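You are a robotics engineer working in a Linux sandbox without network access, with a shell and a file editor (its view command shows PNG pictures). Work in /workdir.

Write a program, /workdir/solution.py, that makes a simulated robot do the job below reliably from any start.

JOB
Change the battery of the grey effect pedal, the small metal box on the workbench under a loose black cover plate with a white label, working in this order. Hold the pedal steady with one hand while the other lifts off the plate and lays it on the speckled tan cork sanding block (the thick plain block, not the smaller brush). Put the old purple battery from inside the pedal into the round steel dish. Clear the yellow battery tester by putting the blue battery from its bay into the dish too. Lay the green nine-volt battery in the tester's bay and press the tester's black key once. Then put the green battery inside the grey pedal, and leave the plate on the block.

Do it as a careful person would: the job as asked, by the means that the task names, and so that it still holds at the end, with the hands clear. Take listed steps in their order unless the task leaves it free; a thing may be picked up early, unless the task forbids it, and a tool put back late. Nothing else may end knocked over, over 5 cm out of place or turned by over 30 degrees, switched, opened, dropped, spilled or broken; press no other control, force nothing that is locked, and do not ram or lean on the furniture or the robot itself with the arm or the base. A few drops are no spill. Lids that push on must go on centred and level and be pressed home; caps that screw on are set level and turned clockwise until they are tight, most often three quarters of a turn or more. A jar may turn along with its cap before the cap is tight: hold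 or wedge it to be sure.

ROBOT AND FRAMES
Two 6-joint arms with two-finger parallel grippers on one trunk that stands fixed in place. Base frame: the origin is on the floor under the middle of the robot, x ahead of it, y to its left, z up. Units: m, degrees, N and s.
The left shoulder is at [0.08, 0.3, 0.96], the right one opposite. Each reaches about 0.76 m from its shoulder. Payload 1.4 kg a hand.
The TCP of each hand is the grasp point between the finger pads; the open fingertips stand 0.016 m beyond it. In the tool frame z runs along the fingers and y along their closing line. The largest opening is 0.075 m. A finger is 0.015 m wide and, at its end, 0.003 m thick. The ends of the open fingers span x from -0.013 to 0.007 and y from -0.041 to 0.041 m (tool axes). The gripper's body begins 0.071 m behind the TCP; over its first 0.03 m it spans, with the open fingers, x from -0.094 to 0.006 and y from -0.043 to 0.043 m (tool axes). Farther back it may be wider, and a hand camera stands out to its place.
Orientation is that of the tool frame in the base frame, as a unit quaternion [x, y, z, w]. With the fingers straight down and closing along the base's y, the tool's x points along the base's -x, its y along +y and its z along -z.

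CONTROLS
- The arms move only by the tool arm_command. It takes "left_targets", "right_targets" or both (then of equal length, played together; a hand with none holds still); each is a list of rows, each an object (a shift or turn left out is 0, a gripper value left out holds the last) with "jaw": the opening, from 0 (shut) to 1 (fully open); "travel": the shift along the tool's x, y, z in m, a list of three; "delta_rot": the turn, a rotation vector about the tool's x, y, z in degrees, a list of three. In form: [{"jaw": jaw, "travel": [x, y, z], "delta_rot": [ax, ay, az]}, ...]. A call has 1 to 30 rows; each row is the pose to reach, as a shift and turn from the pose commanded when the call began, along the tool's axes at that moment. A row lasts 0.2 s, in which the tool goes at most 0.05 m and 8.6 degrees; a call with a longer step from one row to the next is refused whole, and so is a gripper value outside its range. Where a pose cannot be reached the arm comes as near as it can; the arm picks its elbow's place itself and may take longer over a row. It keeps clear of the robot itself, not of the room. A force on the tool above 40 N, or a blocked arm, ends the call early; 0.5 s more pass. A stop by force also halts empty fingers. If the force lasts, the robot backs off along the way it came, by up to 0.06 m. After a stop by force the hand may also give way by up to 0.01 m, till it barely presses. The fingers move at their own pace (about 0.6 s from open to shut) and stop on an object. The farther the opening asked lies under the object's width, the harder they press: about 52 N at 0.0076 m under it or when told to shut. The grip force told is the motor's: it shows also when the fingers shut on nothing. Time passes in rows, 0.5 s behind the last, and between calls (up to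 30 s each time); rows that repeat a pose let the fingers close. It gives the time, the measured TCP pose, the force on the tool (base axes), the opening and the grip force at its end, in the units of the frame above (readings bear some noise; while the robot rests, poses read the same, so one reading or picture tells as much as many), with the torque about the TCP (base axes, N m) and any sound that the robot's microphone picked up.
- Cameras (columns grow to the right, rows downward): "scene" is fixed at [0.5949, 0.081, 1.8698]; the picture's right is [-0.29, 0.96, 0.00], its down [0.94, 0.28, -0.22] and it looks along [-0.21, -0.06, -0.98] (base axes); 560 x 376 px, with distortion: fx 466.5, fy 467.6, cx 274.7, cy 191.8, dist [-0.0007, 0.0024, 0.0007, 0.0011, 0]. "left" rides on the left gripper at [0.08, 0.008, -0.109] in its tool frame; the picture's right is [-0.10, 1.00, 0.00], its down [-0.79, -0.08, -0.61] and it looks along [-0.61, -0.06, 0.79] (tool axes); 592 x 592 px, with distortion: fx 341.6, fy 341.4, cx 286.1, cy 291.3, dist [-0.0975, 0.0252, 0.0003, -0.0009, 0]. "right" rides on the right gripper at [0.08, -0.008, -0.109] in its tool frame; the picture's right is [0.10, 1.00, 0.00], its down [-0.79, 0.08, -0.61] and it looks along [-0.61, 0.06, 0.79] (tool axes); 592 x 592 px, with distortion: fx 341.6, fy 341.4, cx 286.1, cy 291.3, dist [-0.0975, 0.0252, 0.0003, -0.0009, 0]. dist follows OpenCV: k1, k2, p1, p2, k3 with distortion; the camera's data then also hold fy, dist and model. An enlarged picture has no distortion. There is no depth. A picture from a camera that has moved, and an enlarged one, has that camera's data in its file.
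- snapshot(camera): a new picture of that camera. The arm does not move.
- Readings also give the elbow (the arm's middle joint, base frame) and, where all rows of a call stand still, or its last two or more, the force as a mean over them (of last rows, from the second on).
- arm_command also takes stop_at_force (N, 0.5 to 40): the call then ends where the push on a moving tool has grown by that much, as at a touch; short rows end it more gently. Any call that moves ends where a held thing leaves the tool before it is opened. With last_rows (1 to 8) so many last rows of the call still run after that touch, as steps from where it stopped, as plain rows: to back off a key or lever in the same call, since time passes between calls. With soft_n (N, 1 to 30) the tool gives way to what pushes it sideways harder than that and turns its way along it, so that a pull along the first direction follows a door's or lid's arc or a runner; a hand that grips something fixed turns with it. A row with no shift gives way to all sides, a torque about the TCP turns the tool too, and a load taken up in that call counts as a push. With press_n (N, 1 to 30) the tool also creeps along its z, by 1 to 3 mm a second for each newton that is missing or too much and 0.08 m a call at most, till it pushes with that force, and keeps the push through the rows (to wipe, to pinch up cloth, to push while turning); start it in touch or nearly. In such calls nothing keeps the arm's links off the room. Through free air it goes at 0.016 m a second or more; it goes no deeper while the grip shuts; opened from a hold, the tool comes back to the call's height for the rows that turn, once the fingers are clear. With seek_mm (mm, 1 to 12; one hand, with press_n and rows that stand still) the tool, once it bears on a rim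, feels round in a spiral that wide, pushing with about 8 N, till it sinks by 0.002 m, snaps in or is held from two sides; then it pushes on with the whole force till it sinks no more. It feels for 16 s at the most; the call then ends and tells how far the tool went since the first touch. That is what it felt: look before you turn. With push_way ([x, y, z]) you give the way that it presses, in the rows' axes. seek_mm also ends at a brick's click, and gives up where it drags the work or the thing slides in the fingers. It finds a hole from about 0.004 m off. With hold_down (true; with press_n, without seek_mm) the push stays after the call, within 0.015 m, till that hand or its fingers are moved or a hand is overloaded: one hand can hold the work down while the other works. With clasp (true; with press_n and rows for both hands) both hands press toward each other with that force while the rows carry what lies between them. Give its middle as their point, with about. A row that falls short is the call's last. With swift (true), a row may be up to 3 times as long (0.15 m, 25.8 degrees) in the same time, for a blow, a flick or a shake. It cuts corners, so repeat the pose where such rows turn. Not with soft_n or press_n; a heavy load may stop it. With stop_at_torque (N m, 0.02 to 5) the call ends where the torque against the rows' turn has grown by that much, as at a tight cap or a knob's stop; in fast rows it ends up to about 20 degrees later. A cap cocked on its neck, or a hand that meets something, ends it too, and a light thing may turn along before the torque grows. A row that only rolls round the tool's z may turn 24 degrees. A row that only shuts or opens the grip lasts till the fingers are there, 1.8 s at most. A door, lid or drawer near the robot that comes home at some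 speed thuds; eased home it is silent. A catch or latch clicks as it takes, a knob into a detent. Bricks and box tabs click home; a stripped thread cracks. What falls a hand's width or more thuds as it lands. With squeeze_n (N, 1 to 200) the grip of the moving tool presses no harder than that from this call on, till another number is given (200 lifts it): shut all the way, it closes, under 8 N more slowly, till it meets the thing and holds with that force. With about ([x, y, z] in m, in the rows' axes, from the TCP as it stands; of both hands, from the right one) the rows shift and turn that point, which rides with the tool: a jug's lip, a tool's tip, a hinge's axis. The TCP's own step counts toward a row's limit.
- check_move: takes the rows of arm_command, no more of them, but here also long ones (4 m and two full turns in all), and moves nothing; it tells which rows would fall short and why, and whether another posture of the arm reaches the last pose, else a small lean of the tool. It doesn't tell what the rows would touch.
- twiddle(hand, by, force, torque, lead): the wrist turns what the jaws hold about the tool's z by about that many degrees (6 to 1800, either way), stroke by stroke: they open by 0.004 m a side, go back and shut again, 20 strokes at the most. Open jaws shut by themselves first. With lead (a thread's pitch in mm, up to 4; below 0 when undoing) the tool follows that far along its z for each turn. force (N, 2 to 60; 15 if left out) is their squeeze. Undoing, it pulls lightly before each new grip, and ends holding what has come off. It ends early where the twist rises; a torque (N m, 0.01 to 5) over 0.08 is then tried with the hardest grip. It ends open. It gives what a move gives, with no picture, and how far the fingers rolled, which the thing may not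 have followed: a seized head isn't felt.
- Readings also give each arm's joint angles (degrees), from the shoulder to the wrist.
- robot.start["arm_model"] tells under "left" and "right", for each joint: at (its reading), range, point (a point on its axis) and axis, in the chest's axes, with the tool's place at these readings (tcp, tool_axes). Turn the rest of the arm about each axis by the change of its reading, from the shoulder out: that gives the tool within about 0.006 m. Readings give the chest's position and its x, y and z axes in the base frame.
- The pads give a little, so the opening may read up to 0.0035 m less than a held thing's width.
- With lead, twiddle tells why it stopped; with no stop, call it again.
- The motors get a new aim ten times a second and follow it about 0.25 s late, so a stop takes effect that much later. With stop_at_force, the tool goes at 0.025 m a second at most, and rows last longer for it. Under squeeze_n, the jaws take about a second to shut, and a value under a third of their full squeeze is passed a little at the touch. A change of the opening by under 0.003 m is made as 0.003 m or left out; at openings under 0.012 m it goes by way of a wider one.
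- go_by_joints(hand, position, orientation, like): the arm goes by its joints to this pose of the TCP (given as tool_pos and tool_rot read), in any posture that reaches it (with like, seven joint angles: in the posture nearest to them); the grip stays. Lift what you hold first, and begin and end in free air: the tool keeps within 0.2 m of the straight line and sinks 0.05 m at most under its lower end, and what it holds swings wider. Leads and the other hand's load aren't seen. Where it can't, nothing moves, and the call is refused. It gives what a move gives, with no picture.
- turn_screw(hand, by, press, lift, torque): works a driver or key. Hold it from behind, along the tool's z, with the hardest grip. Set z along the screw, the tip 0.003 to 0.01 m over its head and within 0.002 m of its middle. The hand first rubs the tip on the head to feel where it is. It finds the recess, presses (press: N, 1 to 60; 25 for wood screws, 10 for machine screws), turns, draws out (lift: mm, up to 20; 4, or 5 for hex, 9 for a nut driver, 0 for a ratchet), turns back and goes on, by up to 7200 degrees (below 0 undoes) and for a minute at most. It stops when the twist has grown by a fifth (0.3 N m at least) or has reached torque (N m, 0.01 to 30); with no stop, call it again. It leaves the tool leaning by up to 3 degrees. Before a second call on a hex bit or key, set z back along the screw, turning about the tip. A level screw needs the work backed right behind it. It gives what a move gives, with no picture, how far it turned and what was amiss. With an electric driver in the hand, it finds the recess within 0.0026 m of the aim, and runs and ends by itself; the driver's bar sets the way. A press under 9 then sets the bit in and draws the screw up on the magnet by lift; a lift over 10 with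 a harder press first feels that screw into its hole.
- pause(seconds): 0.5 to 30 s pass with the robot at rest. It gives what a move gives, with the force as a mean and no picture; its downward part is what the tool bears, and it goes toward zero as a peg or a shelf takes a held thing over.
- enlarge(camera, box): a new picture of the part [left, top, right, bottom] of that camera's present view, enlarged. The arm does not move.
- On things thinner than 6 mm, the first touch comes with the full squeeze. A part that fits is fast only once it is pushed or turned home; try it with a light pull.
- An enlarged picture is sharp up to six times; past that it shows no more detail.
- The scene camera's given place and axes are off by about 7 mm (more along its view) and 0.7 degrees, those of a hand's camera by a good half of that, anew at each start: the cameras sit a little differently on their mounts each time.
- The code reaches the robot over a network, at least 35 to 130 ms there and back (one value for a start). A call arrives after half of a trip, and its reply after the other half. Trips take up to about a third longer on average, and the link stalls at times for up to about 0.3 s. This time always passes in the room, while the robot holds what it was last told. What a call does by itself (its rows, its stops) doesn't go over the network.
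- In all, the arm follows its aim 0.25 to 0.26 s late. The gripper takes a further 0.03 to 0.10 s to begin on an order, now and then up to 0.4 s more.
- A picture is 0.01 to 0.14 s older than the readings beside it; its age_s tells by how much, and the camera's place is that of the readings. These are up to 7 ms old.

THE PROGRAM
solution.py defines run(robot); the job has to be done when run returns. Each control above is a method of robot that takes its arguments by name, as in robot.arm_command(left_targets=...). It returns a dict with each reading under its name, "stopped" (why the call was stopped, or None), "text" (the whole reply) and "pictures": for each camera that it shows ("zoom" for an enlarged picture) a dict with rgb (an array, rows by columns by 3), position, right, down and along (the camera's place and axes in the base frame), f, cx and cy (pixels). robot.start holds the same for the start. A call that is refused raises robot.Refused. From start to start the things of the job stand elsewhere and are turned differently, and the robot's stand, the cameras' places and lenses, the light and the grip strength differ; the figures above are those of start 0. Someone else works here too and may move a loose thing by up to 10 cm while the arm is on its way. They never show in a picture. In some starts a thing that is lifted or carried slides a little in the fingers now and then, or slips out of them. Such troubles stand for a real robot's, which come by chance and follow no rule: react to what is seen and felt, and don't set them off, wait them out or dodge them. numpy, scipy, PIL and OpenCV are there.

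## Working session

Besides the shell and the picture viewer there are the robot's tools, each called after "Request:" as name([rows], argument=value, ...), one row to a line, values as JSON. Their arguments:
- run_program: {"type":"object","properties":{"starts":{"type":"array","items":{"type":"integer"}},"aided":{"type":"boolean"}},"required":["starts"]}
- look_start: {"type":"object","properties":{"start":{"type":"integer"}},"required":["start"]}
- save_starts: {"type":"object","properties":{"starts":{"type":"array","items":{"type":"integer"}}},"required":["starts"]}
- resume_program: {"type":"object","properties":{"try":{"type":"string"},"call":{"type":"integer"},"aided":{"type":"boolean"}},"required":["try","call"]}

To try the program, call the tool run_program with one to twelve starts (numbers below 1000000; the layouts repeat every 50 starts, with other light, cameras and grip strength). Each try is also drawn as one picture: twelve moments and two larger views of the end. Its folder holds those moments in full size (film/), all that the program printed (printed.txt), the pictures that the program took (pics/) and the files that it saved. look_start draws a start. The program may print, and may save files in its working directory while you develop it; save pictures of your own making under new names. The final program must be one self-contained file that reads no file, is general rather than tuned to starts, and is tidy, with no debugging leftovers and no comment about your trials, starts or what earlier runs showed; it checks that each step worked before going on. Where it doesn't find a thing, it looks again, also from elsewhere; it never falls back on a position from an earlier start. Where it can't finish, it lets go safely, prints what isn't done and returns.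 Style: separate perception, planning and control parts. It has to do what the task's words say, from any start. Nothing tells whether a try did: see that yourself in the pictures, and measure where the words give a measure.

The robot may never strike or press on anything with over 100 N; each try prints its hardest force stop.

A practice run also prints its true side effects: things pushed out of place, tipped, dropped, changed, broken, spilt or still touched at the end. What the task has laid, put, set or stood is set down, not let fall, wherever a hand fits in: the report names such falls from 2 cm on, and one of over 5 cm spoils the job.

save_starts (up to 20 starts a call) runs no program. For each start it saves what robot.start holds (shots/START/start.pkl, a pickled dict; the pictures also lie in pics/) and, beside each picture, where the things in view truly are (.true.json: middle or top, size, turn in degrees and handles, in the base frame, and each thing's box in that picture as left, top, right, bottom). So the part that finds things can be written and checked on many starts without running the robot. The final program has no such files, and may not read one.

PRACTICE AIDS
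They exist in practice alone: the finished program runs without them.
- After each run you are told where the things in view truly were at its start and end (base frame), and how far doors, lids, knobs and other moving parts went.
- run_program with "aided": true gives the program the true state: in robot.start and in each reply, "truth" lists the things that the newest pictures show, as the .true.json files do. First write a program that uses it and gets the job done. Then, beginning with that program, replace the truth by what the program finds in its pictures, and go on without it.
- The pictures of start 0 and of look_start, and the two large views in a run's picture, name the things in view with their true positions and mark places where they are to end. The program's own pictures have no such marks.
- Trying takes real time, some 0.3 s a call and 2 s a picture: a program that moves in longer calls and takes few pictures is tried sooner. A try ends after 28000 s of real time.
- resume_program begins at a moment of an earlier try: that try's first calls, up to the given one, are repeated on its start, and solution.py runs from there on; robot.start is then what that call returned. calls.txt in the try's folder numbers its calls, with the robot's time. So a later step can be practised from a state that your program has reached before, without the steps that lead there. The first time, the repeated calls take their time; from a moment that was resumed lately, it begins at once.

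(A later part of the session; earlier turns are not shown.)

```bash
cd /workdir; cat dev/tr.py; grep -n "MOVE\|PRINT\|plan\|INSPECT\|approach" runs/033_start89/trace.txt | cut -c1-200 | head -40; awk '/MOVE blue/{f=1} f' runs/033_start89/trace.txt | head -60 | sed -E 's/ (pla|ped|blo|dis|pur)\?? [0-9.]+\/[0-9]+ e\[[^]]*\]-?[0-9]* ?\|?//g' | cut -c1-250
```

```text
import sys,re
run,a,b,keep=sys.argv[1],int(sys.argv[2]),int(sys.argv[3]),sys.argv[4].split(','); n=0
for l in open(f'/workdir/runs/{run}/trace.txt'):
    l=l.rstrip(); m=re.match(r'\s+(?:look |survey )?#(\d+)',l)
    if m: n=int(m.group(1))
    if not a<=n<=b: continue
    if l.startswith(('  look','  survey')):
        h=re.match(r'  (look #\d+ \w+ \S+ corr \[.*?\]|survey #\d+ \S+)',l); parts=[p for p in l[h.end():].strip().split(' | ') if p[:3] in keep]; l=h.group(1)+' '+' | '.join(parts)
    print(re.sub(r'\s+',' ',l)[:230])
13:MOVE plate
14:INSPECT plate
17:INSPECT pedal
21: approach right pedal cost 2.77 at [ 584.1 -111.5  934.9] yaw 53 pitch 45 roll 0 open 22
30: approach left plate cost 3.87 at [449.6 -68.7 936.4] yaw -1 pitch 40 roll 0 open 75
63: approach left block cost 0.37 at [466.1  98.  918.5] yaw -106 pitch 40 roll 1 open 75
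82:INSPECT plate
86:MOVE purple battery
87:INSPECT purple battery
92: plan 0.5s ('right purple battery cost 4.48 at [557.9 -88.4 923.4] yaw 80 pitch 40 roll 0 open 40', '->', 'dish', '')
94: approach right purple battery cost 4.48 at [557.9 -88.4 923.4] yaw 80 pitch 40 roll 0 open 40
113: approach right dish cost 2.06 at [579.6  67.6 918.4] yaw 30 pitch 48 roll 0 open 30
116:PRINT Trying again: the purple battery slipped out of the right hand.
117:MOVE purple battery
118:INSPECT purple battery
121: plan 0.5s ('right purple battery cost 3.55 at [557.  -85.  921.4] yaw 83 pitch 40 roll 0 open 40', '->', 'dish', '')
123: approach right purple battery cost 3.55 at [557.  -85.  921.4] yaw 83 pitch 40 roll 0 open 40
150: approach right dish cost 1.78 at [585.7  72.3 919.7] yaw 30 pitch 47 roll 0 open 30
162:INSPECT purple battery
167:MOVE blue battery
168:INSPECT blue battery
172: plan 1.5s ('right blue battery cost 2.18 at [ 562.  -229.1  923.8] yaw 0 pitch 20 roll 0 open 68', '->', 'bench', (0, array([ 0.4, -0.2]), 210))
174: approach right blue battery cost 2.18 at [ 562.  -229.1  923.8] yaw 0 pitch 20 roll 0 open 68
186: approach right bench cost 0.00 at [ 392.1 -208.9  910. ] yaw -60 pitch 22 roll -0 open 52
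203:INSPECT blue battery
274:PRINT Stopping: the blue battery cannot be found.
276:PRINT Not done: put the blue battery into the dish; test the green battery; put the green battery into the pedal; check the result.
MOVE blue battery
INSPECT blue battery
   #117 t=227 left rows=21  [ 260.9  341.7 1056.1] w=74.9 g=0 F= [ 3.7 -1.8  2.5]
   #118 t=231 right rows=18  [ 541.4 -215.3 1019.5] w=29.6 g=0 F= [-3.2 -0.7 -1.4]
  look #119 right 0.7s/m16 corr [ 3.1  3.   1.4  0.9  0.1 -0.2] tes 0.88/220 e[11.1 -3.7  0. ]-0 | blu 0.98/50 e[12.  -4.1  0.5]0 | gre 1.00/21 e[11.3 -3.8  0.5]0
 plan 1.5s ('right blue battery cost 2.18 at [ 562.  -229.1  923.8] yaw 0 pitch 20 roll 0 open 68', '->', 'bench', (0, array([ 0.4, -0.2]), 210))
   #120 t=234 right rows=1 jaw=68.0 [ 541.7 -215.6 1017.7] w=67.9 g=0 F= [-2.4 -0.6 -1.4]
 approach right blue battery cost 2.18 at [ 562.  -229.1  923.8] yaw 0 pitch 20 roll 0 open 68
   #121 t=236 right rows=3  [ 553.2 -218.3  966.8] w=67.9 g=0 F= [1.1 0.2 2. ]
  look #122 right 0.6s/m25 corr [-0.4  2.   1.3 -0.1 -0.1  0.1] tes 0.90/214 e[10.9 -4.2  0. ]-0 | blu 0.99/36 e[12.2 -4.7  0.5]0 | gre 0.99/23 e[11.3 -3.9  0.5]-0
   #123 t=238 right rows=4  [ 553.3 -222.3  941. ] w=67.9 g=0 F= [ 0.5 -0.7  2. ]
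  look #124 right 0.6s/m26 corr [-0.1  0.6  0.1 -0.1 -0.   0. ] tes 0.90/207 e[10.8 -4.6  0. ]-0 | blu 1.00/36 e[12.2 -4.9  0.5]-0 | gre 1.00/22 e[11.3 -4.   0.5]-0
  steer miss [-0.3 -1.2 -0.5 -0.3] angle 0.4
   #125 t=240 right rows=4  [ 552.4 -222.2  930.5] w=67.9 g=0 F= [7.2 1.9 4.5]
  lowered; off by [0.1 0.3 0.5] (np.float64(0.002999999999376661), np.float64(0.0015000000002077796)) {}
   #126 t=241 right rows=1 jaw=0.0 [ 553.3 -222.6  930.6] w=43.7 g=57 F= [4.9 0.2 3.7]
   #127 t=243 right rows=3  [ 554.1 -222.   954.9] w=43.7 g=56 F= [-6.4 -1.3 -1.8]
  look #128 right 0.4s/m23 corr [-0.3 -0.4 -0.1 -0.  -0.  -0.1] tes 0.93/86 e[10.8 -4.2  0. ]0 | blu* 1.00/38 e[11.6 -4.3 -0.1]-0 | gre 0.99/22 e[10.8 -3.4  0.5]-0
     grip [ 5.4 -1.5 21. ]  yaw -0 pitch 21 roll -0 load tilt [-0.1 -0.8]
 approach right bench cost 0.00 at [ 392.1 -208.9  910. ] yaw -60 pitch 22 roll -0 open 52
   #129 t=247 right rows=16  [ 378.7 -196.4  980.3] w=43.7 g=57 F= [ 2.6  0.  -0.5]
  look #130 right 0.6s/m24 corr [ 1.   1.1  2.7 -0.1  0.1  0.1] tes 0.80/191 e[10.1 -3.8  0. ]0 | blu* 1.00/38 e[10.2 -4.6  2.5]0 | gre 0.91/43 e[11.2 -3.9  0.5]-0
     grip [ 5.5 -1.6 20.9]  yaw -60 pitch 23 roll 7 load tilt [-7.6  1.7]
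   #131 t=250 right rows=6  [ 380.4 -196.8  925.8] w=43.7 g=57 F= [-0.3 -0.2  1.4]
  look #132 right 0.5s/m25 corr [ 1.4  0.7 -0.2 -0.3 -0.1  0. ] tes 0.76/173 e[ 9.3 -3.3  0. ]0 | blu* 0.99/38 e[10.5 -4.8  2.1]-0 | gre 0.73/40 e[11.5 -4.7  0.5]0
     grip [ 5.5 -1.7 20.9]  yaw -60 pitch 22 roll -1 load tilt [0.5 0.9]
  steer miss [-0.7  0.   4.7 -0.1] angle 0.5
   #133 t=251 right rows=2  [ 378.5 -198.7  927.2] w=43.7 g=57 F= [-0.7  0.5 -3. ]
   #134 t=252 right rows=2  [ 380.8 -197.2  929.8] w=43.7 g=57 F= [-1.9  0.1 -2.5]
  look #135 right 0.5s/m25 corr [ 0.2  0.4 -0.9 -0.   0.1  0.1] tes 0.76/174 e[ 9.1 -3.6  0. ]0 | blu* 0.99/38 e[11.2 -4.5  1.9]-0 | gre 0.69/40 e[11.8 -5.   0.5]0
     grip [ 5.5 -1.6 21. ]  yaw -60 pitch 21 roll -0 load tilt [0.1 0.7]
  steer miss [-1.4 -0.2  1.8 -0. ] angle 0.2
   #136 t=254 right rows=6  [ 382.  -196.1  912.6] w=43.7 g=57 F= [-0.5  0.6  4. ]
  lowered; off by [2.3 1.5 0.7] (np.float64(0.004), 0.003) {}
   #137 t=256 right rows=3 jaw=52.0 [ 382.1 -196.2  913. ] w=51.9 g=0 F= [-2.4 -0.4 -1.1] heard=thud
   #138 t=257 right rows=2  [ 382.5 -196.   924.7] w=51.9 g=0 F= [ 0.   0.2 -1.9]
INSPECT blue battery
   #139 t=261 right rows=18  [ 395.1 -199.9  999.7] w=51.9 g=0 F= [-3.3 -0.6 -2.6]
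  look #140 right 1.8s/m13 corr [ 1.2 -0.6 -2.1  0.2 -0.5 -0. ] tes 0.86/93 e[ 9.8 -4.5  0. ]-0 | blu? 0.01/40 e[ 52.5  -7.3 880.5]-5 | gre 0.96/24 e[11.4 -4.3  0.5]0
   #141 t=267 right rows=15  [ 257.4 -341.1 1066.4] w=51.9 g=0 F= [2.1 0.8 1.6]
  survey #142 1.9s tes 0.77/198 e[ 9.8 -4.5  0. ]-0 | blu? 0.00/50 e[ 52.5  -7.3 880.5]-5 | gre 0.97/50 e[11.4 -4.3  0.5]0
   #143 t=273 right rows=15  [ 396.7 -198.9 1001.1] w=51.9 g=0 F= [-3.2 -1.2 -2.8]
  look #144 right 1.7s/m12 corr [ 0.1 -0.8  0.2  0.1  0.  -0.1] tes 0.87/93 e[10.2 -4.4  0. ]-0 | blu? 0.01/41 e[ 52.5  -7.3 880.5]-5 | gre 0.98/23 e[11.4 -4.   0.5]0
   #145 t=277 right rows=11  [ 373.5 -209.4 1028.2] w=51.9 g=0 F= [6.7 0.8 3.7]
  look #146 right 1.6s/m12 corr [-0.   0.2 -0.9  0.1  0.3  0.3] tes 0.82/180 e[10.1 -4.5  0. ]-0 | blu? 0.01/39 e[ 52.5  -7.3 880.5]-5 | gre 0.99/28 e[11.4 -4.2  0.5]-0
   #147 t=284 right rows=20  [ 398.5 -216.3  986.4] w=51.9 g=0 F= [-4.8 -0.2 -1.6]
  look #148 right 1.2s/m10 corr [-1.9  0.4  3.1 -0.4 -0.2 -0. ] tes 0.90/74 e[10.4 -5.4  0. ]0 | blu? 0.00/40 e[ 52.5  -7.3 880.5]-5 | gre 0.89/40 e[11.6 -4.   0.5]0
   #149 t=288 right rows=15  [ 359.6  108.2 1042.9] w=51.9 g=0 F= [-4.7 -6.9 -4.7]
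  look #150 right 1.3s/m20 corr [ 0.2 -2.5 -1.5  0.4 -0.1 -0.1] blu? 0.00/0 e[ 52.5  -7.3 880.5]-5
   #151 t=292 right rows=10  [ 396.7 -112.6 1048.3] w=51.9 g=0 F= [2.9 2.2 2.4]
  look #152 right 1.6s/m15 corr [-0.3  2.3  0.  -0.4 -0.  -0. ] tes 0.82/236 e[10.7 -5.3  0. ]-0 | blu? 0.00/24 e[ 52.5  -7.3 880.5]-5 | gre 1.00/43 e[11.5 -4.5  0.5]-0
   #153 t=298 right rows=17  [ 257.8 -341.6 1065. ] w=51.9 g=0 F= [1.9 1.1 2.2]
   #154 t=302 left rows=17  [ 511.5  209.7 1034.1] w=74.9 g=0 F= [-5.5  2.5 -2.8]
  look #155 left 1.2s/m12 corr [ 0.1 -0.3  2.3  0.1  0.1  0.1] blu? 0.00/0 e[ 52.5  -7.3 880.5]-5
   #156 t=308 left rows=17  [ 259.9  340.7 1052.3] w=74.9 g=0 F= [ 2.2 -0.7  2.1]
   #157 t=312 right rows=17  [ 510.7 -197.  1050. ] w=51.9 g=0 F= [-5.8 -1.3 -3.4]
  look #158 right 1.4s/m14 corr [-0.4 -2.9 -0.1  0.2  0.4 -0.2] tes 0.87/220 e[10.9 -4.8  0. ]-0 | blu? 0.00/0 e[ 52.5  -7.3 880.5]-5 | gre 0.99/31 e[11.2 -4.4  0.5]-0
   #159 t=317 right rows=17  [ 258.2 -338.9 1065.3] w=51.9 g=0 F= [ 1.8 -0.4  2.9]
   #160 t=320 left rows=11  [ 394.6  323.8 1034.9] w=74.9 g=0 F= [-3.2  0.5 -1.7]
  look #161 left 0.8s/m13 corr [ 0.4 -0.8  0.7 -0.1  0.  -0. ] blu? 0.00/0 e[ 52.5  -7.3 880.5]-5
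```

```bash
cd /workdir; ls runs | tail -20; ls runs/033_start89 | head -80; cat src/34_scene.py
```

```text
032_start76
032_start77
032_start78
032_start79
032_start80
032_start81
032_start82
032_start83
033_start100
033_start101
033_start102
033_start103
033_start104
033_start105
033_start84
033_start85
033_start86
033_start87
033_start88
033_start89
calls.txt
film
film.png
looks.pkl
pics
printed.txt
solution.py
trace.txt
v005_scene.jpg
v008_left.jpg
v012_right.jpg
v014_right.jpg
v016_right.jpg
v019_right.jpg
v021_right.jpg
v025_left.jpg
v027_left.jpg
v031_left.jpg
v033_left.jpg
v037_left.jpg
v041_left.jpg
v047_left.jpg
v050_left.jpg
v053_left.jpg
v055_left.jpg
v057_left.jpg
v065_left.jpg
v067_scene.jpg
v069_right.jpg
v072_right.jpg
v074_right.jpg
v076_right.jpg
v078_right.jpg
v082_right.jpg
v086_right.jpg
v089_right.jpg
v091_right.jpg
v093_right.jpg
v095_right.jpg
v098_right.jpg
v100_right.jpg
v105_right.jpg
v107_right.jpg
v109_right.jpg
v116_left.jpg
v119_right.jpg
v122_right.jpg
v124_right.jpg
v128_right.jpg
v130_right.jpg
v132_right.jpg
v135_right.jpg
v140_right.jpg
v142_scene.jpg
v144_right.jpg
v146_right.jpg
v148_right.jpg
v150_right.jpg
v152_right.jpg
v155_left.jpg
v158_right.jpg
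v161_left.jpg
v164_right.jpg
v166_right.jpg
v168_right.jpg
v171_left.jpg
v174_right.jpg
v176_right.jpg
v178_right.jpg
v180_right.jpg
v182_right.jpg
v185_left.jpg
v188_right.jpg
v191_left.jpg
v194_right.jpg
v196_right.jpg
v198_right.jpg
v201_left.jpg
v204_right.jpg
v206_right.jpg
# ======================================================================================
# Perception: keeping track of the things
# ======================================================================================

class Scene:
    """Where the things of the job are believed to be."""

    def __init__(self):
        self.pedal, self.plate = Thing("pedal", pedal_shape()), Thing("plate", plate_shape())
        self.tester, self.block = Thing("tester", tester_shape()), Thing("block", block_shape())
        self.dish = Thing("dish", dish_shape())
        self.purple, self.blue, self.green = self.batteries = [
            Thing(f"{colour} battery", battery_shape(colour))
            for colour in ("purple", "blue", "green")]
        self.things = [self.plate, self.pedal, self.tester, self.block, self.dish, *self.batteries]

    def standing(self, *but):
        return [t for t in self.things if t.pose is not None and not t.held and t not in but]

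    def covered(self, thing):
        """Whether the plate lies over a thing."""
        if self.plate.pose is None or thing.pose is None or self.plate.held:
            return False
        offset = self.plate.pose.p - thing.pose.p
        return np.linalg.norm(offset[:2]) < 0.04 and offset[2] > 0.01

    def exposed(self):
        """The things worth looking for: not those in a hand or under the plate."""
        for thing in self.things:
            hidden = (thing is self.block and self.covered(thing)
                      or thing is self.purple and self.covered(self.pedal))
            if not thing.held and not hidden:
                yield thing

    def loose(self, thing):
        """Whether a thing may lie on others, in any attitude."""
        return thing in self.batteries or (thing is self.plate and thing.pose is not None)

    def support(self, xy, *but):
        """The height of the uppermost surface at a place."""
        heights = BENCH + np.arange(140) * 0.5 * MM
        column = np.c_[np.tile(xy[:2], (len(heights), 1)), heights]
        solid = [heights[thing.shape.distance(thing.pose.local(column)) < 0.2 * MM]
                 for thing in self.standing(*but)]
        return np.concatenate([[BENCH], *solid]).max()

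    def skyline(self, xy, radius, *but):
        """The top of the tallest thing within a radius of a place."""
        tops = [BENCH]
        for thing in self.standing(*but):
            beside = np.abs(thing.pose.local([*xy[:2], thing.pose.p[2]])) - thing.shape.extent
            if np.linalg.norm(np.maximum(beside, 0)) < radius:
                tops.append(thing.top)
        return max(tops)

    def floors(self, thing, pose):
        """Heights on which a thing may lie level: under its middle, and under all of it."""
        if thing is self.plate:
            return sorted({self.skyline(pose.p, radius, thing) for radius in (MM, 0.045)})
        corners = np.array(list(itertools.product((-0.8, 0.8), repeat=3))) * thing.shape.extent
        heights = [self.support(spot, thing) for spot in (pose.p, *pose(corners))]
        return sorted({heights[0], max(heights)})

    def settled(self, thing):
        """The level pose on a surface that is nearest to where the thing is believed to be."""
        axes, half = upright(thing)
        frame = thing.pose @ axes
        z = min(self.floors(thing, thing.pose) + half[2], key=lambda z: abs(z - frame.p[2]))
        return Pose((*frame.p[:2], z), turn(Z, frame.yaw)) @ axes.inverse()

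    @staticmethod
    def borne_out(fit, thing):
        if fit.seen[thing.name] < 14:
            return False
        if thing.shape.colour is None:
            return fit.quality(thing) >= 0.52
        return fit.quality(thing) >= 0.6 and fit.colouring(thing) > 0.3

    def track(self, view, camera_spread, screens=(), close=True):
        """Match a picture with the beliefs; gives the fit, the things in it, and those missing.

        Only a close picture moves a belief. `screens` are further things that hide others.
        """
        others = self.standing() + list(screens)
        subjects = [t for t in self.standing() if len(Edges(view, view.pose, t, others)) >= 14
                    and not (close and np.linalg.norm(t.pose.p - view.pose.p) > 0.42)]
        fit, missing = None, []
        while subjects:
            last, fit = fit, Fit(view, camera_spread,
                                 [(t, t.doubt if close else t.doubt + ROUGH) for t in subjects],
                                 [t for t in others if t not in subjects])
            if last is None:
                fit.search()
            else:
                fit.poses = [last.camera] + [last.pose_of(thing) for thing in subjects]
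                fit.refine((3, 2, 1.5, 1.5))
            found = [thing for thing in subjects if self.borne_out(fit, thing)]
            missing += [t for t in subjects if t not in found and fit.quality(t) < 0.35
                        and fit.seen[t.name] >= 20 and fit.shown[t.name] > 0.4]
            if found == subjects:
                level = np.diag([0, 0, 1, 1, 1, 0])
                for thing in found * close:
                    thing.pose = fit.pose_of(thing)
                    thing.trust = max(thing.trust, fit.quality(thing))
                    thing.doubt = FINE + level @ fit.covariance(thing) @ level
                return fit, found, missing
            subjects = found
        return None, [], missing

    def find(self, thing, view, camera, screens=(), least=0.0):
        """Look all over a picture for a match of at least this quality; tells if there is one."""
        others, best = self.standing(thing) + list(screens), (0, None)
        for odds, pose, doubt in self._guesses(thing, view, camera):
            fit = Fit(view, spread(0, 0), [(thing.at(pose), doubt)], others, camera)
            fit.search(draws=16 if doubt is TUMBLED else 8, keep=2)
            quality, shown = fit.quality(thing), fit.shown[thing.name]
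            merit = odds + quality * min(1, 0.7 + shown / 2) - 0.004 * fit.cost
            if (merit > best[0] and shown > 0.3 + 0.3 * thing.trust and quality >= least
                    and self.borne_out(fit, thing)
                    and not self._clashes(thing, fit.pose_of(thing))):
                best = merit, fit
                if merit > 0.87:
                    break
        if best[1] is None:
            return False
        self._adopt(thing, best[1].pose_of(thing), best[1].covariance(thing))
        return True

    def _clashes(self, thing, pose):
        """Whether a pose would put a thing well inside another that has been measured."""
        core = pose(0.6 * thing.shape.balls[:, :3])
        return self.loose(thing) and any(
            other.measured and other.shape.distance(other.pose.local(core)).min() < -2 * MM
            for other in self.standing(thing))

    def _adopt(self, thing, pose, doubt):
        """Believe a pose, the way round that is likeliest, and level if it is nearly so."""
        twins = [pose @ twin for twin in thing.shape.twins]
        if thing.pose is not None:
            twins.sort(key=lambda twin: twin.gap(thing.pose)[1])
        elif thing is self.pedal and self.plate.pose is not None:
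            twins.sort(key=lambda twin: twin.local(self.plate.pose.p)[0])
        thing.pose, thing.doubt, thing.trust = twins[0], ROUGH + doubt, 0.0
        if self.loose(thing) and np.less(thing.pose.gap(self.settled(thing)), (6 * MM, 6)).all():
            thing.pose, thing.doubt = self.settled(thing), ROUGH

    def _guesses(self, thing, view, camera):
        """Poses that the thing may have in a picture: (bonus for being likely, pose, spread)."""
        shape, level, loose = thing.shape, spread(4 * MM, 6, 0, 0), self.loose(thing)
        for pose in self._first_guesses(thing):
            yield 0.15 * (loose and thing.pose is None), pose, level
        if thing.pose is not None:
            yield -0.05 * (abs(thing.pose.R[2, 2]) < 0.7), thing.pose, thing.doubt + level
            for pose in self._leanings(thing, camera) if shape.colour and thing.handled else ():
                yield -0.04, pose, spread(3 * MM, 6, 1.5 * MM, 4)
        floor = BENCH + (0.015 if loose else 2 * self.pedal.shape.foot * (thing is self.plate))
        top = floor + shape.foot + shape.extent[2]
        spots = [spot for spot in Overhead(view, camera, top).spots(shape) if spot[0] > 0.25]
        if not loose:
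            for _, x, y, yaw in spots:
                yield 0.0, Pose((x, y, floor + shape.foot), turn(Z, yaw)), level
            return
        sides = [np.eye(3)] + [turn(X, 90), turn(Y, 90), turn(Y, -90)] * bool(shape.colour)
        for side, (_, x, y, yaw) in itertools.product(sides, spots[:3]):
            R, height = turn(Z, yaw) @ side, np.abs(side[2]) @ shape.extent
            sight, odds = np.array([x, y, top]) - camera.p, -0.05 * (side[2, 2] < 0.5)

            def over(z):
                return Pose(camera.p + sight * (z + height - camera.p[2]) / sight[2], R)

            floors = sorted({floor for z in (BENCH, 0.895, 0.91, 0.925)
                             for floor in self.floors(thing, over(z))})
            for floor in floors:
                if any(abs(floor - z) < MM for z in self.floors(thing, over(floor))):
                    yield odds, over(floor), level
            if abs(side[2, 0]) < 0.5:
                yield odds - 0.12, over(np.mean(floors) + 3 * MM), TUMBLED

    def _leanings(self, thing, camera):
        """Poses on the line of sight to a battery in which both its sides rest on something."""
        others, balls, axes = self.standing(thing), thing.shape.balls, upright(thing)[0]
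        level = turn(Z, (thing.pose @ axes).yaw)
        step = unit(camera.p - thing.pose.p) * MM
        for k, sign in itertools.product((0, 1), (1, -1)):
            side, rests = axes.local(balls[:, :3])[:, 1 - k], []
            for angle in range(8, 40, 4):
                tilted = turn(level[:, k], sign * angle) @ level @ axes.R.T
                pose = Pose(thing.pose.p - 8 * step, tilted)
                while clearance(balls, pose, others) < -0.3 * MM:
                    pose = pose.shifted(step)
                gap = max(clearance(balls[half], pose, others) for half in (side > MM, side < -MM))
                rests.append((gap, angle, pose))
            if min(rests)[0] < 2 * MM:
                yield min(rests)[2]

    def _first_guesses(self, thing):
        """Where the task's words put a thing: under the plate, in the pedal or in the bay."""
        if thing is self.pedal and self.plate.pose is not None:
            plate = self.plate.pose
            under = Pose([*plate.p[:2], BENCH + thing.shape.foot], turn(Z, plate.yaw))
            return [under @ Pose(X * x * MM) for x in (24, -24, 12, -12, 0)]
        if thing is self.purple and self.pedal.pose is not None:
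            return [self.pedal.pose @ Pose(COMPARTMENT + Z * thing.shape.foot, turn(Z, -90))]
        if thing is self.blue and self.tester.pose is not None:
            return [self.tester.pose @ Pose(BAY + Z * thing.shape.foot)]
        return []

    @staticmethod
    def read_print(battery, view, camera):
        """Turn the belief about a battery end for end if the print on its face says so."""
        word = MM * np.array([(x, y, 8.5) for x in (-16, -14, -12, -10, 9, 11, 13)
                              for y in (3, 4.5, 6)])
        pose = battery.pose @ Pose(R=turn(X, 180 * (battery.pose.R[2, 2] < -0.5)))
        poses = [pose @ twin for twin in battery.shape.twins]
        pixels = np.array([view.project(pose(word), camera) for pose in poses])
        shown = view.shows(pixels).all(0)
        if shown.sum() >= 8 and pose.R[:, 2] @ unit(camera.p - pose.p) > 0.3:
            here, there = view.sample(view.rgb.min(-1), pixels[:, shown]).mean(1)
            battery.pose = poses[int(there > 1.1 * here)]

    @staticmethod
    def bare_places(view, camera):
        """Places on the bare bench, each with its distance from anything else in the picture."""
        chart = Overhead(view, camera, BENCH)
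        valid, wood = chart.look("valid") > 0.5, chart.look("wood")
        bare = cv2.medianBlur(np.uint8((wood > 0.5) | ~valid), 5)
        room = cv2.distanceTransform(bare, cv2.DIST_L2, 5) * chart.CELL * valid
        # The bench begins at the row from which on most of what is in view is wood.
        share = wood[:, 40:-40].sum(1) / np.maximum(valid[:, 40:-40].sum(1), 1)
        edge = np.argmax(np.cumsum(0.4 - share[:140]))
        room = np.minimum(room, 0.7 * chart.CELL * (np.arange(len(room)) - edge)[:, None])
        return [(chart.place(i, j), room[i, j])
                for i in range(40, 200, 8) for j in range(110, 370, 8) if room[i, j] > 0.028]


class Calibration:
    """Where a tool truly is: offsets of the joints and a twist, learned from its camera."""

    def __init__(self, model):
        self.model, self.state, self.last = model, np.zeros(12), None
        self.cov = np.zeros((12, 12))
        self.cov[:6, :6] = np.diag(np.square([0.3, 0.7, 0.9, 1.3, 1.3, 2.0]))
        self.cov[6:, 6:] = spread(11 * MM, 1.0, 6 * MM)
        self.map_shifts = []

    def pose(self, q):
        return self.model.forward(q + self.state[:6])[0].nudged(self.state[6:])

    def solve(self, poses):
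        """Joint readings at which the tool truly has these poses, and their margins."""
        back = Rotation.from_rotvec(-self.state[9:]).as_matrix()
        q, margin = self.model.inverse(poses.p.reshape(-1, 3) - self.state[6:9],
                                       back @ poses.R.reshape(-1, 3, 3))
        shape = poses.p.shape[:-1]
        return (q - self.state[:6]).reshape(*shape, 6), margin.reshape(shape)

    def spare(self, poses):
        """The margins of the arm itself, which can be at full stretch when its readings are not.

        All beliefs share a level shift from the base frame; the readings, on average, do not.
        """
        shift = np.mean(self.map_shifts or [np.zeros(3)], 0) * [1, 1, 0]
        margin = self.model.inverse(poses.p.reshape(-1, 3) - shift, poses.R.reshape(-1, 3, 3))[1]
        return margin.reshape(poses.p.shape[:-1])

    def _slopes(self, q, point):
        tool, slopes = self.model.slopes(q + self.state[:6])
        slopes = np.hstack([slopes, np.eye(6)])
        slopes[:3] += np.cross(slopes[3:].T, point - self.pose(q).p).T
        return slopes

    def expect(self, q, camera, jolted=False):
        """The spread of the camera's pose; it has grown with the way since the last picture."""
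        way = 1.0 if self.last is None else min(1.0, np.linalg.norm(q - self.last) / 30)
        self.cov[6:, 6:] += spread((0.6 + way + 6 * jolted) * MM, 0.08 + 0.3 * way + 1.5 * jolted)
        self.last, slopes = q, self._slopes(q, camera.p)
        return slopes @ self.cov @ slopes.T

    def learn(self, q, fit):
        slopes = self._slopes(q, fit.priors[0].p)
        before, after = slopes @ self.cov @ slopes.T, fit.covariance()
        gain = self.cov @ slopes.T @ np.linalg.inv(before)
        self.state = self.state + gain @ fit.priors[0].twist_to(fit.camera)
        self.cov = self.cov - gain @ (before - after) @ gain.T
        self.map_shifts.append(self.pose(q).p - self.model.forward(q)[0].p)
```

```bash
cd /workdir; cat src/32_search.py; cat dev/replay.py
```

```text
# ======================================================================================
# Perception: finding a thing anywhere on the bench
# ======================================================================================

class Overhead:
    """A picture redrawn as a map of a level plane (rows along x, columns along y)."""

    CORNER, CELLS, CELL = np.array([0.20, -0.48]), (260, 480), 2 * MM

    def __init__(self, view, camera, z):
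        fine = np.stack(np.indices(2 * np.array(self.CELLS)), -1) * self.CELL / 2 + self.CORNER
        points = np.concatenate([fine - self.CELL / 4, np.full(fine.shape[:2] + (1,), z)], -1)
        pixels = view.project(points, camera)
        sight = unit(points - camera.p)
        self.valid = view.shows(pixels) & (sight @ camera.R[:, 2] > 0.3) & (sight[..., 2] < -0.2)
        self.rgb, self.z = view.sample(view.rgb, pixels), z
        self._looks = {}

    def _coarse(self, image):
        return cv2.resize(np.float32(image), self.CELLS[::-1], interpolation=cv2.INTER_AREA)

    def place(self, row, column):
        return self.CORNER + self.CELL * np.array([row, column])

    def look(self, name):
        """How much each cell has of a look, from 0 to 1."""
        if name not in self._looks:
            self._looks[name] = self._coarse(self._look(name) * self.valid)
        return self._looks[name]

    def _look(self, name):
        if name == "valid":
            return self.valid
        rgb = cv2.GaussianBlur(self.rgb, (0, 0), 1.0)
        if name in TINTS:
            return tint(rgb, name)
        warm, yellow, light = CHANNELS["warm"](rgb), CHANNELS["yellow"](rgb), rgb.mean(-1)
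        bench = self.valid & (warm > 0.5)
        if not bench.any():
            return np.zeros_like(light)
        wood_warm, wood_yellow, wood_light = (np.median(v[bench]) for v in (warm, yellow, light))
        tan, light = ramp(warm / wood_warm, 0.45, 0.7), light / wood_light
        if name == "yellow":
            return ramp(yellow - wood_yellow, 0.35, 0.7)
        if name == "wood":
            return tan * ramp(yellow - wood_yellow, 0.7, 0.35)
        if name == "dark":
            return ramp(light, 0.9, 0.65) * (1 - tan)
        if name == "pale":
            return ramp(light, 0.55, 0.85) * (1 - tan)
        blue = cv2.GaussianBlur(self.rgb[..., 1:].mean(-1), (0, 0), 0.8) / wood_light
        bends = [np.abs(cv2.filter2D(blue, -1, np.outer(*k))) for k in itertools.permutations(
            ([0, 0, 0, 1, 0, 0, 0], [-1, 0, 0, 2, 0, 0, -1]))]
        rough = cv2.medianBlur(np.float32(cv2.blur(np.minimum(*bends), (5, 5))), 5)
        return ramp(rough / np.median(rough[bench]), 1.5, 3.5) * tan * ramp(light, 0.6, 0.9)

    def spots(self, shape, count=4):
        """The places where the shape's patches fit best: (score, x, y, yaw), best first."""
        reach = int(np.linalg.norm(shape.extent[:2]) / self.CELL) + 12
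        u, v = np.mgrid[-reach:reach + 1, -reach:reach + 1] * self.CELL / MM
        yaws = np.arange(0, shape.period, 15)
        scores = np.zeros((len(yaws), *self.CELLS), np.float32)
        for score, c, s in zip(scores, np.cos(np.radians(yaws)), np.sin(np.radians(yaws))):
            x, y = c * u + s * v, c * v - s * u
            for look, weight, area, hole in shape.patches:
                mask = np.float32(area(x, y) & ~hole(x, y))
                total, seen = (cv2.filter2D(self.look(name), -1, mask / mask.sum(),
                                            borderType=cv2.BORDER_CONSTANT)
                               for name in (look, "valid"))
                score += weight * total / np.maximum(seen, 0.7 if weight > 0 else 0.2)
        found = []
        for _ in range(count):
            k, i, j = np.unravel_index(scores.argmax(), scores.shape)
            found.append((float(scores[k, i, j]), *self.place(i, j), yaws[k]))
            near = np.hypot(*(np.indices(self.CELLS).T - (i, j)).T) * self.CELL < shape.extent[0]
            scores[(np.abs(wrap(yaws - yaws[k], shape.period)) <= 45)[:, None, None] & near] = -1
        return found


"""Offline replay of one look: replay(run, n) rebuilds the state and calls Lookout.look again."""
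import sys,os; sys.path.insert(0,'/workdir/dev')
src=open('/workdir/dev/sol.py').read()+open('/workdir/dev/dbg.py').read().replace("open('trace.txt','w')","open(os.devnull,'w') if os.environ.get('QUIET') else __import__('sys').stdout")
exec(src)
import glob
os.makedirs('/tmp/rp',exist_ok=True)
class Fake:
    Refused=RuntimeError
    def __init__(s,start,L): s.start=start; s.L=L; s.truth=L['truth']; s.picn=L['n']; s.pic=dict(L['pic']); s.pic['rgb']=cv2.imdecode(L['pic']['rgb'],1)[:,:,::-1].copy()
    def snapshot(s,camera): return {'pictures':{camera:s.pic}}
def load(run):
    return pickle.load(open(glob.glob(f'/workdir/runs/{run}*/looks.pkl')[0],'rb'))
def rebuild(D,n):
    L=next(l for l in D['looks'] if l.get('n')==n); start=dict(D['start'])
    start['pictures']=pickle.load(open('/workdir/shots/0/start.pkl','rb'))['pictures']
    job=Job(Fake(start,L)); P=lambda p:None if p is None else Pose(*p)
    by={t.name:t for t in job.scene.things}
    for name,p,d,h in L['things']: by[name].pose,by[name].doubt,by[name].held=P(p),d,h
    for l in D['looks']:
        for nm,_,_,h in l['things']: by[nm].handled|=h and l.get('n',1e9)<n
    for name,v in L.get('trust',{}).items(): by[name].trust=v
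    for h in job.crew.hands:
        s=L['hands'][h.side]; h.drive.q,h.drive.opening=s['q'],s['opening']; c=h.calibration; c.state,c.cov,c.last=s['state'].copy(),s['cov'].copy(),s['last']
        LL=[l for l in D['looks'] if 'n' in l]
        for a,b in zip(LL,LL[1:]):
            if a['n']<n and a['side']==h.side:
                c2=Calibration(h.drive.model); c2.state=b['hands'][h.side]['state']; q=a['hands'][h.side]['q']; c.map_shifts.append(c2.pose(q).p-h.drive.model.forward(q)[0].p)
        h.mount,h.gains,h.load,h.grip,h.firm_grip=P(s['mount']),s['gains'],by.get(s['load']),P(s['grip']),P(s['firm'])
    job.lookout.gains=L['gains']; job.crew.park=lambda *a:None
    return job,L,by
def replay(D,n):
    job,L,by=rebuild(D,n); os.chdir('/tmp/rp')
    if L['kind']=='look': job.lookout.look(getattr(job.crew,L['side']),*[by[w] for w in L['wanted']])
    else: job.lookout.survey()
    return job
if __name__=='__main__':
    D=load(sys.argv[1])
    for n in (map(int,sys.argv[2:]) if sys.argv[2:] else [l['n'] for l in D['looks'] if 'n' in l]): replay(D,n)
```

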